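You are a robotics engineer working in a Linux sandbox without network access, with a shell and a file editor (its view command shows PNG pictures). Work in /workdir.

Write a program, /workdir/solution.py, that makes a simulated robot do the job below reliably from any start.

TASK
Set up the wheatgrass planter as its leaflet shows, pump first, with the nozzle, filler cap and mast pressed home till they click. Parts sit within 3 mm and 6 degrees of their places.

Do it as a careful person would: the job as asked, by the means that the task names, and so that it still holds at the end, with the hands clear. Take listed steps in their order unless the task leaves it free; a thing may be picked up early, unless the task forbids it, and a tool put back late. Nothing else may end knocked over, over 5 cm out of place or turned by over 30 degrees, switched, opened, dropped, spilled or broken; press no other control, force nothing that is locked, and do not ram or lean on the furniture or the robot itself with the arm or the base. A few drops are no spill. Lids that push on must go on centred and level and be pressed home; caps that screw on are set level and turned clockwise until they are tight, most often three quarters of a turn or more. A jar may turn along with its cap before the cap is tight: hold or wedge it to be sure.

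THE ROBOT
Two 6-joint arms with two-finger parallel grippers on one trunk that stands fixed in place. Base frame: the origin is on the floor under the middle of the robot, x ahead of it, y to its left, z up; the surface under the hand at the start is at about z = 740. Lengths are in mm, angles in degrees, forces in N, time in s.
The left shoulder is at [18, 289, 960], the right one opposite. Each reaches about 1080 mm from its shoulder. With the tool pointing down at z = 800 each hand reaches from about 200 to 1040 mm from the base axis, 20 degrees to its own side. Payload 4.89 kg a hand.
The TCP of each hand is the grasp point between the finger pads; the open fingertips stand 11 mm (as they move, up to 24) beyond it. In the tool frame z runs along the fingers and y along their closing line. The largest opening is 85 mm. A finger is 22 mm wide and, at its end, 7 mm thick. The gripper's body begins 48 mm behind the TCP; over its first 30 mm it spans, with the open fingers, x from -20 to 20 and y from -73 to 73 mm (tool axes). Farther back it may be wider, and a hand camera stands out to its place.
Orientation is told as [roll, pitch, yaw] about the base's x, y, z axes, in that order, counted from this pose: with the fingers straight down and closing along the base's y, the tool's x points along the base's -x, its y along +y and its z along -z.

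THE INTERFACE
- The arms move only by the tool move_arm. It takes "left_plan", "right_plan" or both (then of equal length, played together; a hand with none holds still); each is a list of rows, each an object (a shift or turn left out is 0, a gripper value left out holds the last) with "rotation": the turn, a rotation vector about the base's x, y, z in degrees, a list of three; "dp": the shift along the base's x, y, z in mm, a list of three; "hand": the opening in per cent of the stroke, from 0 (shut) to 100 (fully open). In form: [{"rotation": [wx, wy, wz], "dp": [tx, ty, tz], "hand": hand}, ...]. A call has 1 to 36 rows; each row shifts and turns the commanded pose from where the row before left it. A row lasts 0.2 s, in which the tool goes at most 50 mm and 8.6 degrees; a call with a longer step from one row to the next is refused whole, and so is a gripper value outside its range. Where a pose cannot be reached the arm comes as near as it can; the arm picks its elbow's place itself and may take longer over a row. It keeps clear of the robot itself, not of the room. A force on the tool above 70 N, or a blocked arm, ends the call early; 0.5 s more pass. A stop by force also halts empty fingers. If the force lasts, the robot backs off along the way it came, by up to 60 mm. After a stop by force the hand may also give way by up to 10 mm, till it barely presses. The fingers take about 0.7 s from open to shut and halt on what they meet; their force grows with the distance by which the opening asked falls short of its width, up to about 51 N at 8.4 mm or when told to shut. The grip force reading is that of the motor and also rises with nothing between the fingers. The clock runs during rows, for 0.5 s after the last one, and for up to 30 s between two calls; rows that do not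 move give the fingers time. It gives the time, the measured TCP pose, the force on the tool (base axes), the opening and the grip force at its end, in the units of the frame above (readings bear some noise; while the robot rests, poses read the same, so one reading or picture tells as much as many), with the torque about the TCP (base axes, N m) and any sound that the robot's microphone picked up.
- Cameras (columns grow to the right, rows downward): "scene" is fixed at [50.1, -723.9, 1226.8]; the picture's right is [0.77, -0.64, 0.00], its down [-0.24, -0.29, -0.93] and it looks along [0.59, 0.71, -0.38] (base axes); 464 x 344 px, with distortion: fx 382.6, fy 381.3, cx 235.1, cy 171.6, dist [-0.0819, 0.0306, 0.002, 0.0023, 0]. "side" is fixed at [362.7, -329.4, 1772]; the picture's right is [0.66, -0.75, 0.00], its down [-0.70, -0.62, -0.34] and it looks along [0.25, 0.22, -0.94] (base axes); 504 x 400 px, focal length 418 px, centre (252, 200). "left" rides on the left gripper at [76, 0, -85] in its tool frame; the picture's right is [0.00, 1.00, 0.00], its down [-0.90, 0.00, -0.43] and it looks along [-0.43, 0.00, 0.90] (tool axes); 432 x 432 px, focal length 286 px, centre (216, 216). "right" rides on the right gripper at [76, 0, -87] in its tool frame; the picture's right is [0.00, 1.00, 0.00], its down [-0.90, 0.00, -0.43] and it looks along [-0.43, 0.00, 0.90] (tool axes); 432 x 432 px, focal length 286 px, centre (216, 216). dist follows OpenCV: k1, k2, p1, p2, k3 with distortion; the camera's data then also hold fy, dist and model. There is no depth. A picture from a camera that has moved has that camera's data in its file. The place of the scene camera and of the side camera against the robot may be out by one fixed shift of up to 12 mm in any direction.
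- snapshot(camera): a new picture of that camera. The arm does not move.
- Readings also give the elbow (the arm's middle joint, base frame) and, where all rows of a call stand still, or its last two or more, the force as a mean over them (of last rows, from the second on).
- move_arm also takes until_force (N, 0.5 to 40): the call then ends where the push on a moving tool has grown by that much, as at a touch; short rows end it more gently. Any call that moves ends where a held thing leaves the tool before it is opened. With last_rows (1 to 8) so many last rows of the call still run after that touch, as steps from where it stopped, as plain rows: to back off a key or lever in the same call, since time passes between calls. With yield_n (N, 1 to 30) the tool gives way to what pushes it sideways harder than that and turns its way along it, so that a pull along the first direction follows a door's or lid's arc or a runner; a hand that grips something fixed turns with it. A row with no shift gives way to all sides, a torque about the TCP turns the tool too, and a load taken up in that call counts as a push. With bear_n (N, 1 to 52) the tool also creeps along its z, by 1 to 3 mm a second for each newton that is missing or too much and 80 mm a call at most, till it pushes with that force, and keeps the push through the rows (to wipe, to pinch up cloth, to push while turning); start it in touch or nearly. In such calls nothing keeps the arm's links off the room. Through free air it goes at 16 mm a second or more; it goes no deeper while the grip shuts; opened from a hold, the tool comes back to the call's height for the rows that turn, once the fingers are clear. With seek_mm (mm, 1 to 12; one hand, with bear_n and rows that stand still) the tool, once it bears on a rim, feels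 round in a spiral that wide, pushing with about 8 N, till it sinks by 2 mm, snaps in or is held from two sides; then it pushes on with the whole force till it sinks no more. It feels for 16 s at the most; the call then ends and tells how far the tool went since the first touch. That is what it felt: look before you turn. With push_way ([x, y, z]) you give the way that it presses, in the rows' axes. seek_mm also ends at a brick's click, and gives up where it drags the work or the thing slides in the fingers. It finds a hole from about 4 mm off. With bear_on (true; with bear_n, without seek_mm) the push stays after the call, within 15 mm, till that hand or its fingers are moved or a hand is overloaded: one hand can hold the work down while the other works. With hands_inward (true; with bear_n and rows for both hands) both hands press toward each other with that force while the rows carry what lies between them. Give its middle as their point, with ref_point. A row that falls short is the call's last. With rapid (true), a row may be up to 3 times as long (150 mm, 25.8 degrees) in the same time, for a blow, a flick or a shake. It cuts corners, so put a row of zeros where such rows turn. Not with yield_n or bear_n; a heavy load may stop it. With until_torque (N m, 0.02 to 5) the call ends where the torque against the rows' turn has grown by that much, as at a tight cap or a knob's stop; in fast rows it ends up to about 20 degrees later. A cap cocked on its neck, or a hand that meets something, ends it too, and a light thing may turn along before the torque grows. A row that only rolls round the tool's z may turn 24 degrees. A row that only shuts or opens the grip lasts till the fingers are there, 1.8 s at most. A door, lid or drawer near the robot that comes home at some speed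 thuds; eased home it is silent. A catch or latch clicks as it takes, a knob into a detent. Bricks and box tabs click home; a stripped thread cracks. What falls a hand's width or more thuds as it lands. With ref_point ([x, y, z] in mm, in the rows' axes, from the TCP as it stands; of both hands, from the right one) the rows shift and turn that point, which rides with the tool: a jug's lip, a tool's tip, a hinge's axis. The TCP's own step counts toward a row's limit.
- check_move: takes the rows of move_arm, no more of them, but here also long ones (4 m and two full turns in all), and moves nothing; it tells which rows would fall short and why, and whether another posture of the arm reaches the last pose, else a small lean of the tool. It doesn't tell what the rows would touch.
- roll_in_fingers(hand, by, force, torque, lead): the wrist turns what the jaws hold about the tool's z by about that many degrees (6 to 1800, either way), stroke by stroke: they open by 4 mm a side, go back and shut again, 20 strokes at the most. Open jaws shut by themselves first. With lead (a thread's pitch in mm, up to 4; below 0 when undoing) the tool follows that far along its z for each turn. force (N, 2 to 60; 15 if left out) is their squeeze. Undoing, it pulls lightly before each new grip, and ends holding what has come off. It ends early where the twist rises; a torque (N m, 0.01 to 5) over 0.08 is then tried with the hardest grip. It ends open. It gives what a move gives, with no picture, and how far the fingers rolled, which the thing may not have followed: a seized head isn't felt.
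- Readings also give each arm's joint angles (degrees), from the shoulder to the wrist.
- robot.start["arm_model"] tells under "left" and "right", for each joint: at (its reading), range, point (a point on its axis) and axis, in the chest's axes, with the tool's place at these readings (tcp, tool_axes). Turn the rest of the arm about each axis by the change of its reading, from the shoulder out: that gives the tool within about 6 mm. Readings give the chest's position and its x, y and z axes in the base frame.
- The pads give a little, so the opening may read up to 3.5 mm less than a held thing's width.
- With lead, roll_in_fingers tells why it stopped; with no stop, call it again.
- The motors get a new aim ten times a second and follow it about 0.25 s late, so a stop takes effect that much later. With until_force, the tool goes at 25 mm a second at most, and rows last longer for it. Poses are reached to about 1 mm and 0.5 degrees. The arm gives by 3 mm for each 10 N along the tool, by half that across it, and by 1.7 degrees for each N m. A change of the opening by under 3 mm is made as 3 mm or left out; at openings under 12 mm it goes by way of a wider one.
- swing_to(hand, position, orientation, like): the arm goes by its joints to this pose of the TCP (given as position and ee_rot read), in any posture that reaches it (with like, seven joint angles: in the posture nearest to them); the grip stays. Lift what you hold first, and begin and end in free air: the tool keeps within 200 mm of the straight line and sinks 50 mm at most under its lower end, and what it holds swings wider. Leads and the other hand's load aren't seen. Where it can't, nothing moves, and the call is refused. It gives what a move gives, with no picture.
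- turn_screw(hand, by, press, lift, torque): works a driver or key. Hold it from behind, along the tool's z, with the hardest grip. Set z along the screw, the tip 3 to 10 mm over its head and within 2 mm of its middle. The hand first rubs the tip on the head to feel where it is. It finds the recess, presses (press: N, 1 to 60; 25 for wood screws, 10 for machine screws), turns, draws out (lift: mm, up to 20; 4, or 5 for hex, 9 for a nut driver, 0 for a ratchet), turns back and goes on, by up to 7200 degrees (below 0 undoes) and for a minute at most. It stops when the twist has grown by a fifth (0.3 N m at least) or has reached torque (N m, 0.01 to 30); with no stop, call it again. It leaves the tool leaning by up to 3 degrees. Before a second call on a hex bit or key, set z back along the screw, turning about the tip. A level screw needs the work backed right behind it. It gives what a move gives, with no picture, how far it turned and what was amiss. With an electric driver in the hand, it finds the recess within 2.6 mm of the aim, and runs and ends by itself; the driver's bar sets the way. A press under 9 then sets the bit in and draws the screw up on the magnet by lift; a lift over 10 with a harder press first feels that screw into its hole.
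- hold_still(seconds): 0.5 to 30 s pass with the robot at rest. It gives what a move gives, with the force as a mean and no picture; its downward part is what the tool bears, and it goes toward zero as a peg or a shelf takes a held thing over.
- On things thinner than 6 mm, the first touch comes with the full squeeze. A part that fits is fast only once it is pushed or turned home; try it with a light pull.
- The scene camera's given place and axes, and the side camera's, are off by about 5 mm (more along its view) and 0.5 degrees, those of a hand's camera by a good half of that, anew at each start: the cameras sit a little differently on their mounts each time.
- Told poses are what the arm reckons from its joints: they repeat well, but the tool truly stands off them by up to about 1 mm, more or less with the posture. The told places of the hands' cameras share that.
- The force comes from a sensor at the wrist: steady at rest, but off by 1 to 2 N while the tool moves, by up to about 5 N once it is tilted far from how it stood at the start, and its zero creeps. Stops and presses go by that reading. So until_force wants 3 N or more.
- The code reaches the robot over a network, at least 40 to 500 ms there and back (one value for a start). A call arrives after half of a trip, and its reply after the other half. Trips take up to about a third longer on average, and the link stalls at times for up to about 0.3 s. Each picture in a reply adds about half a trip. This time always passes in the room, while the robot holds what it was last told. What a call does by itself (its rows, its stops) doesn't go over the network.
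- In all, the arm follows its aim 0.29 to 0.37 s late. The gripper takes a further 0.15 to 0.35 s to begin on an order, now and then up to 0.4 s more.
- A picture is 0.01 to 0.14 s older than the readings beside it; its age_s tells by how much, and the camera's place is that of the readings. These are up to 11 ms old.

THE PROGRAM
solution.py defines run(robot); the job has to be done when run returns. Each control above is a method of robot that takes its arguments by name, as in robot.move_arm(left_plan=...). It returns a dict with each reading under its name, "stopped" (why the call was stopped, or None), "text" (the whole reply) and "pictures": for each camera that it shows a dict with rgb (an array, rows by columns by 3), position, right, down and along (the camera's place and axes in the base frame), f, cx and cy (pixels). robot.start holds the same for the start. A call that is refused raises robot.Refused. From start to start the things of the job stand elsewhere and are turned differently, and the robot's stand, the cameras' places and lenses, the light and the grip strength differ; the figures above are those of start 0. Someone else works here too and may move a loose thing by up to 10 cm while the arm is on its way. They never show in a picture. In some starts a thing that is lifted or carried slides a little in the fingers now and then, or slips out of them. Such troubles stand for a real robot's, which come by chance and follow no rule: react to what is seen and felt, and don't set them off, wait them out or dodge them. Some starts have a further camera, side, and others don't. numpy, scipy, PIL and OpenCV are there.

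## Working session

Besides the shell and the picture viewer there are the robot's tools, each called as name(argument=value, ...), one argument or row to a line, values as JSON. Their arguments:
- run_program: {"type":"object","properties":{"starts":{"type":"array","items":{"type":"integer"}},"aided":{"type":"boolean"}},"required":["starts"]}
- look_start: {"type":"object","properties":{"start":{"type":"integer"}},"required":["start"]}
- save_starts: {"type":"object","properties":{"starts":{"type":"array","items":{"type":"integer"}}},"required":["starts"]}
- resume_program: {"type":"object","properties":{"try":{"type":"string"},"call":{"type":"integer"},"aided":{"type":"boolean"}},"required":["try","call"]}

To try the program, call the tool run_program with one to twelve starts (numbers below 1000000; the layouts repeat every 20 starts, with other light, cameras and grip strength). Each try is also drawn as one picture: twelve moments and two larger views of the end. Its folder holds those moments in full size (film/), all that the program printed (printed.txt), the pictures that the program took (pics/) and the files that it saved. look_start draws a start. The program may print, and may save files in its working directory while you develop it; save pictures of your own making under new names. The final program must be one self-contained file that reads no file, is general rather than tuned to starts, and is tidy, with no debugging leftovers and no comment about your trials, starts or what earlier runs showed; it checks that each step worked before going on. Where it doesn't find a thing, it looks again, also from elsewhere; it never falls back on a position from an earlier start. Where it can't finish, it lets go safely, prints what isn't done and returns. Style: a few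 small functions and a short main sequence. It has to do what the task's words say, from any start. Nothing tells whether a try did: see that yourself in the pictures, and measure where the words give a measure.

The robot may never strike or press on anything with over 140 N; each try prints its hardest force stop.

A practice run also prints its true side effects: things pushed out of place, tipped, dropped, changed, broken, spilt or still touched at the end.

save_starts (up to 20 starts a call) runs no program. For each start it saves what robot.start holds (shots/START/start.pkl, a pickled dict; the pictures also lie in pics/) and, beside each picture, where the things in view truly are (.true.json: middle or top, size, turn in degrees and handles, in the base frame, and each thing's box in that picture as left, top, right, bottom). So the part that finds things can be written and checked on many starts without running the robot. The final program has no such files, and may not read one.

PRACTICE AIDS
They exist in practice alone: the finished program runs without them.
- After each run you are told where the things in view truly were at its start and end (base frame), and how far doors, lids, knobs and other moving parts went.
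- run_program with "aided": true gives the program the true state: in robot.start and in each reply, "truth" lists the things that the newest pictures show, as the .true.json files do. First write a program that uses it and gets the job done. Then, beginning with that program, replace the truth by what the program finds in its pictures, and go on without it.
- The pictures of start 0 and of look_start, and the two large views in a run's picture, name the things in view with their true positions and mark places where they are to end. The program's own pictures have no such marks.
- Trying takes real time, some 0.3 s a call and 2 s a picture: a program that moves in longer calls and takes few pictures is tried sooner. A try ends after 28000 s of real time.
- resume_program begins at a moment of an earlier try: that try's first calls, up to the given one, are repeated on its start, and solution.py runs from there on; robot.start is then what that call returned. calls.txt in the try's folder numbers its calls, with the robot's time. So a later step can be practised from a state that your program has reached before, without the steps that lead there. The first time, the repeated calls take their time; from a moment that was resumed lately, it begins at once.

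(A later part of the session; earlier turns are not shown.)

View /workdir/runs/047_start92/film.png

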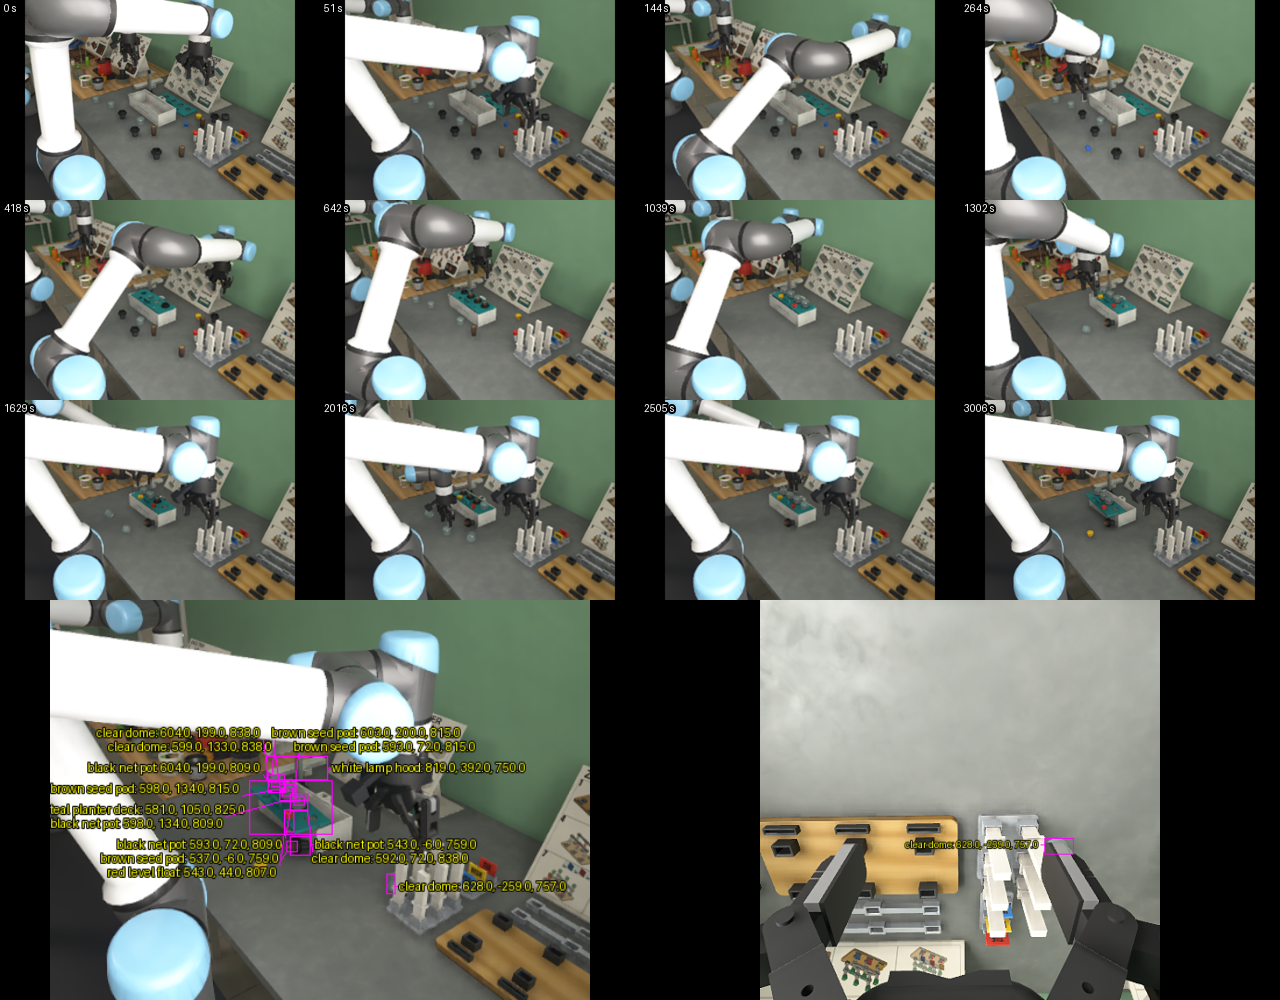

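View /workdir/v/c.png

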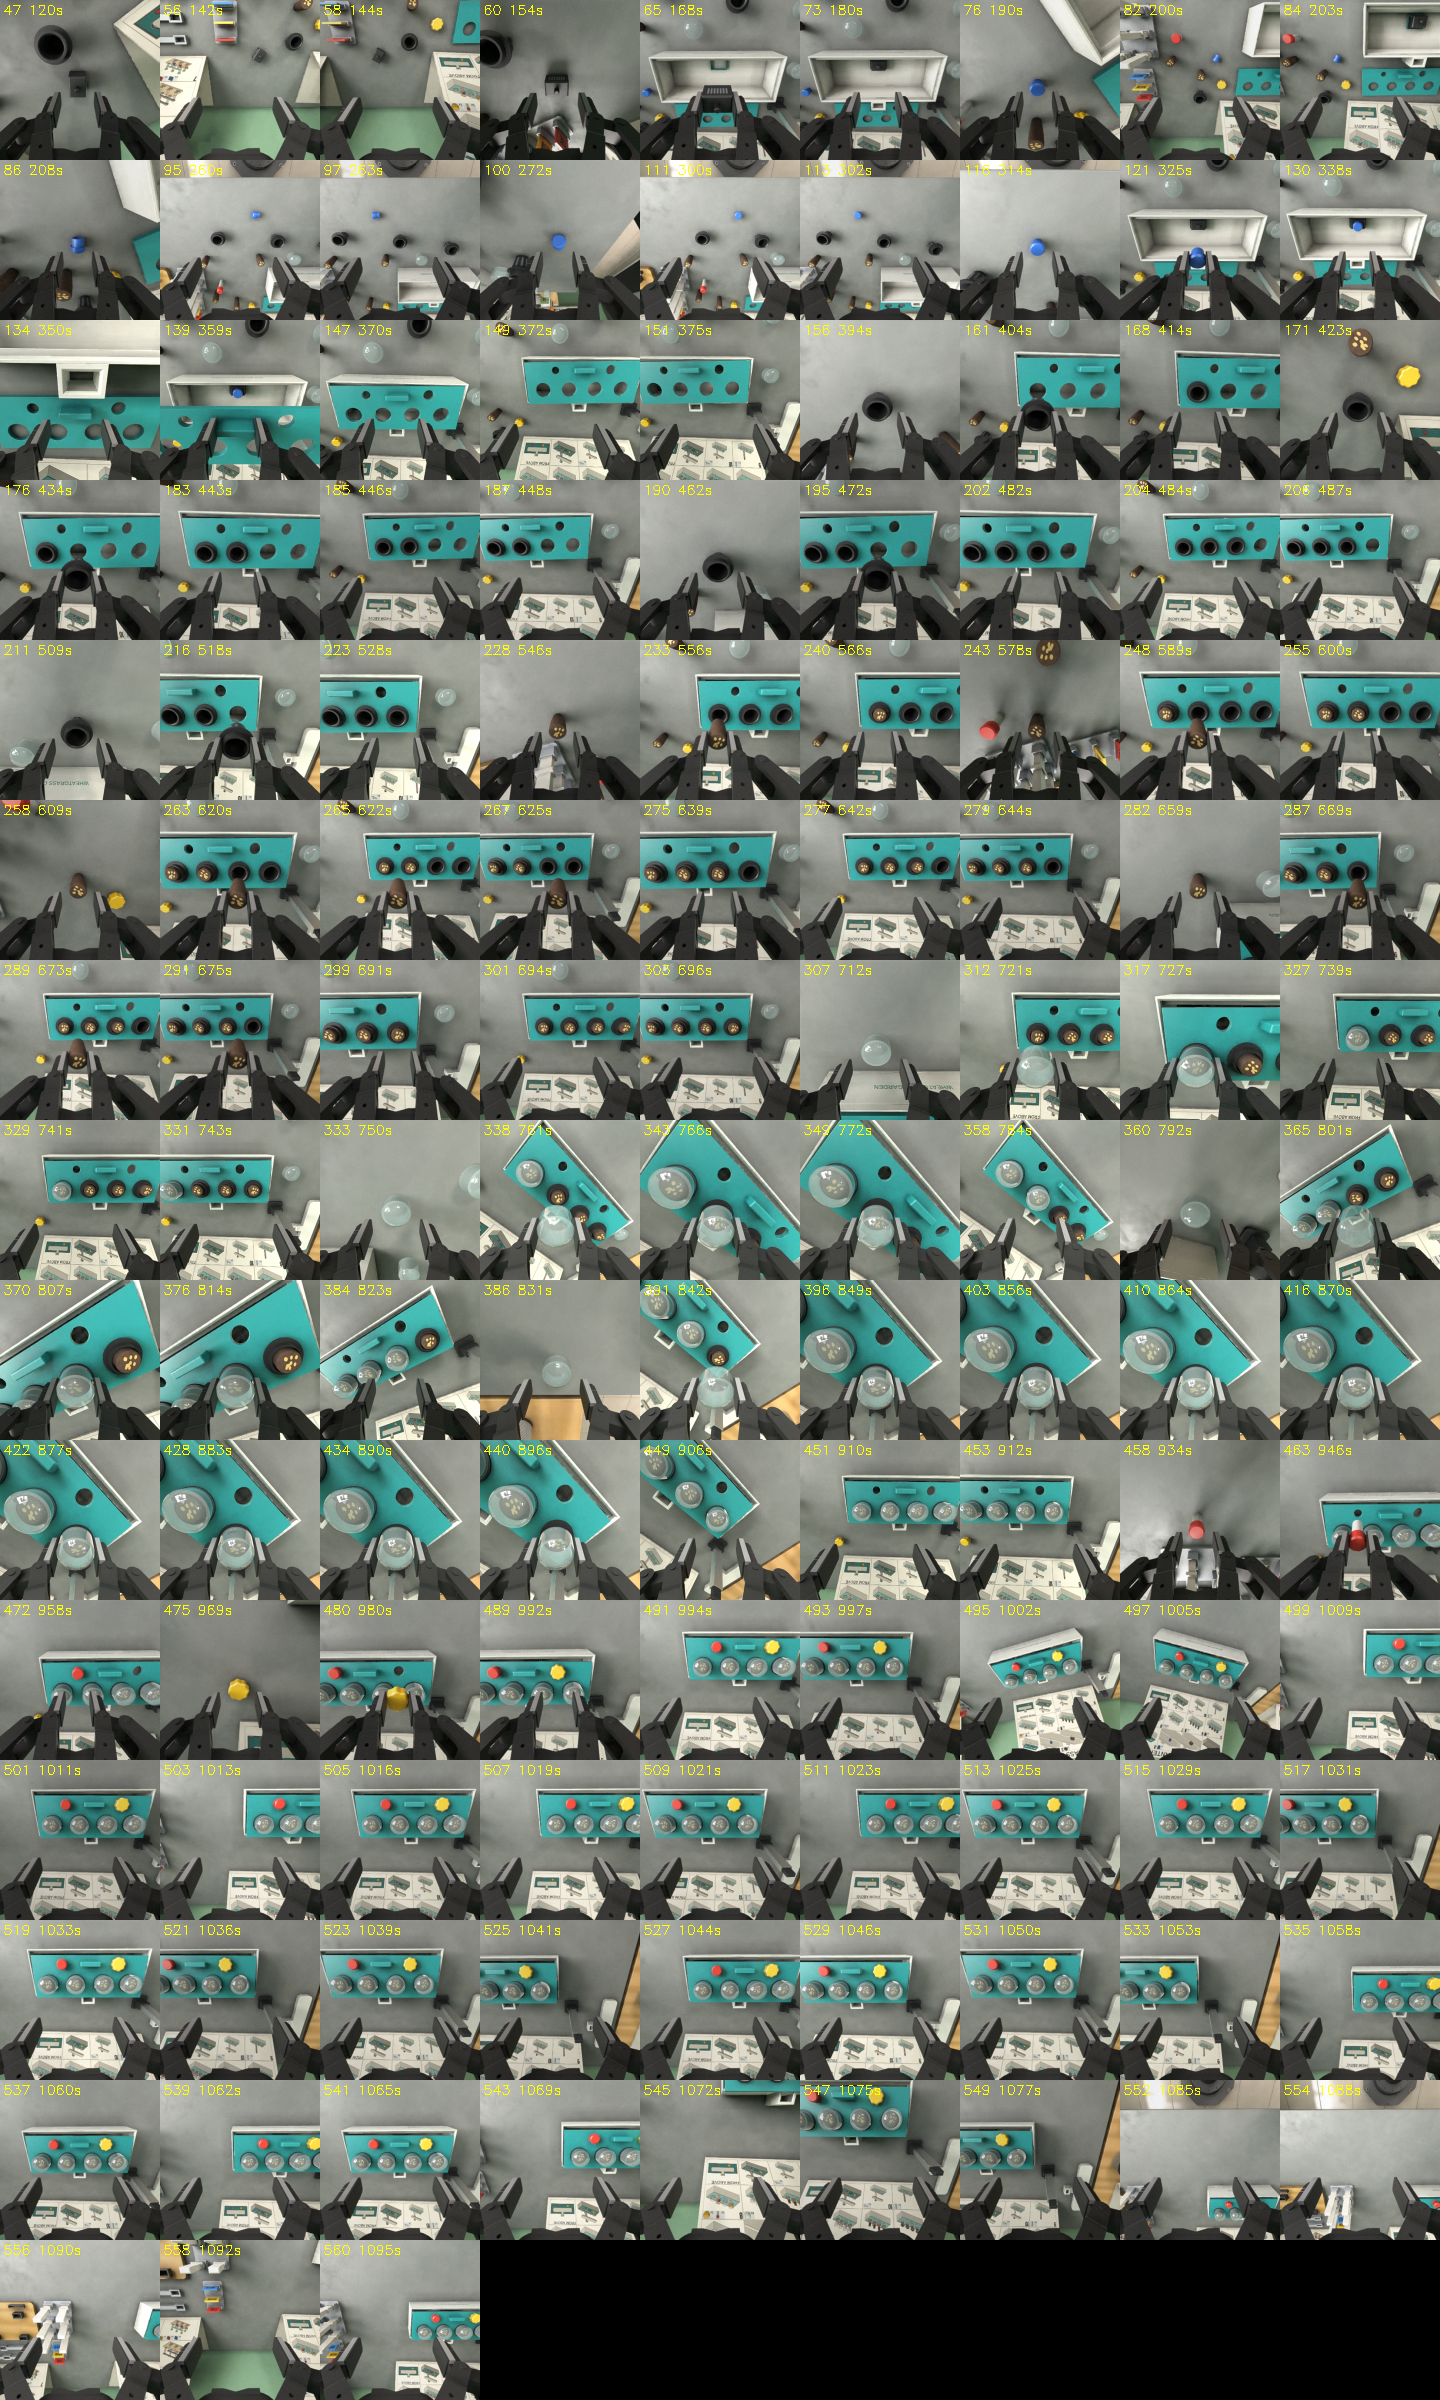

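View /workdir/v/a.png

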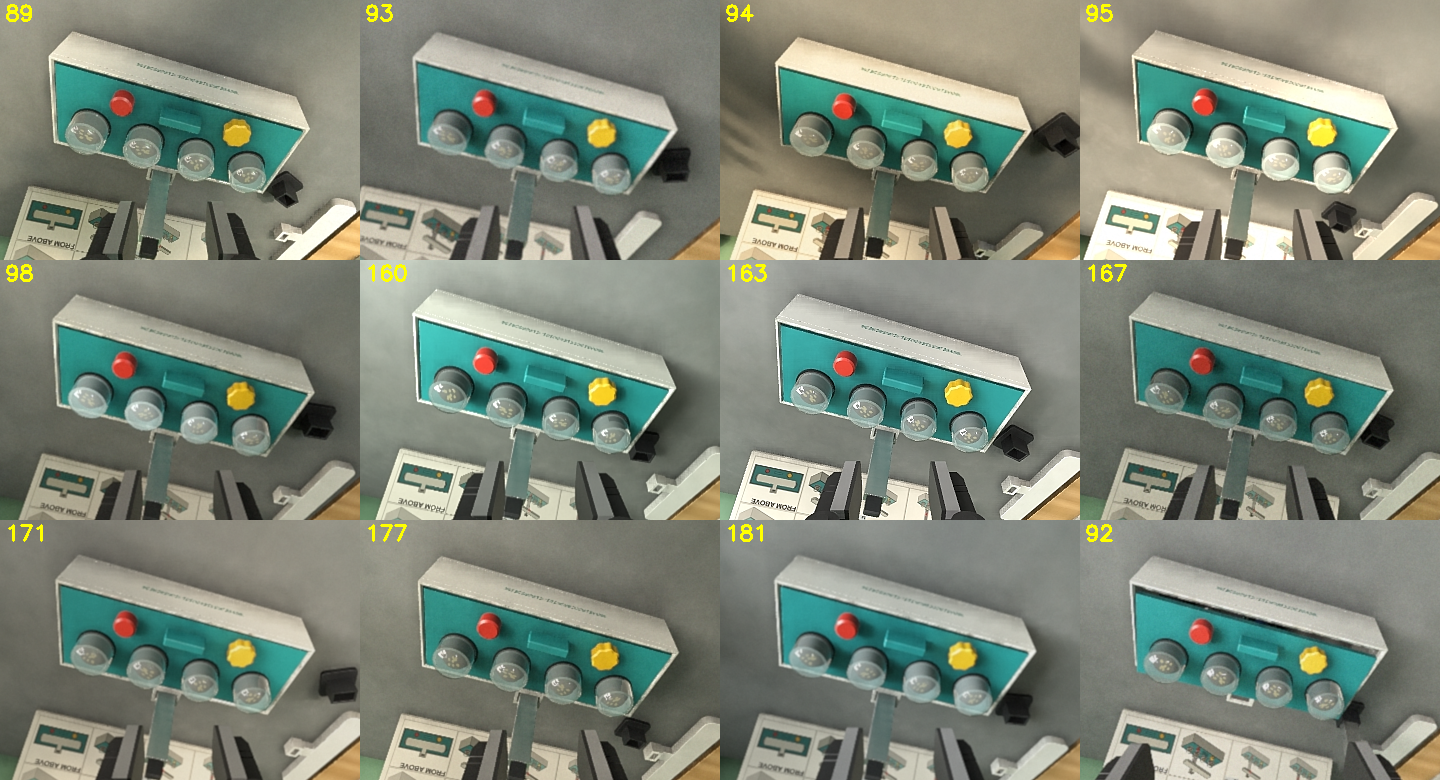

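View /workdir/v/b.png

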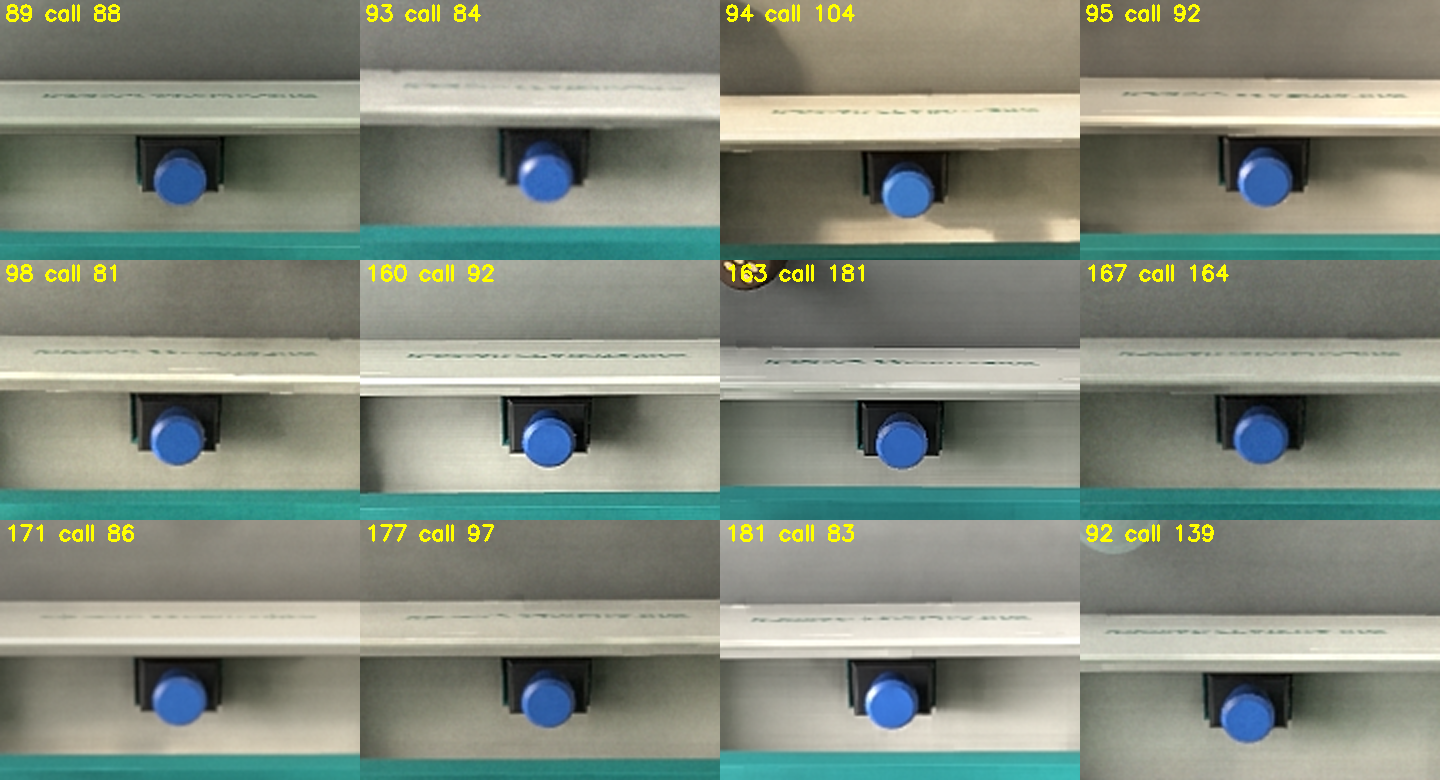

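```bash
cd /workdir && md5sum solution.py final_v14.py && python3 -m py_compile solution.py && echo compiled
```

```text
217aa005928e9a8e358099c0f1537a7f  solution.py
217aa005928e9a8e358099c0f1537a7f  final_v14.py
compiled
```

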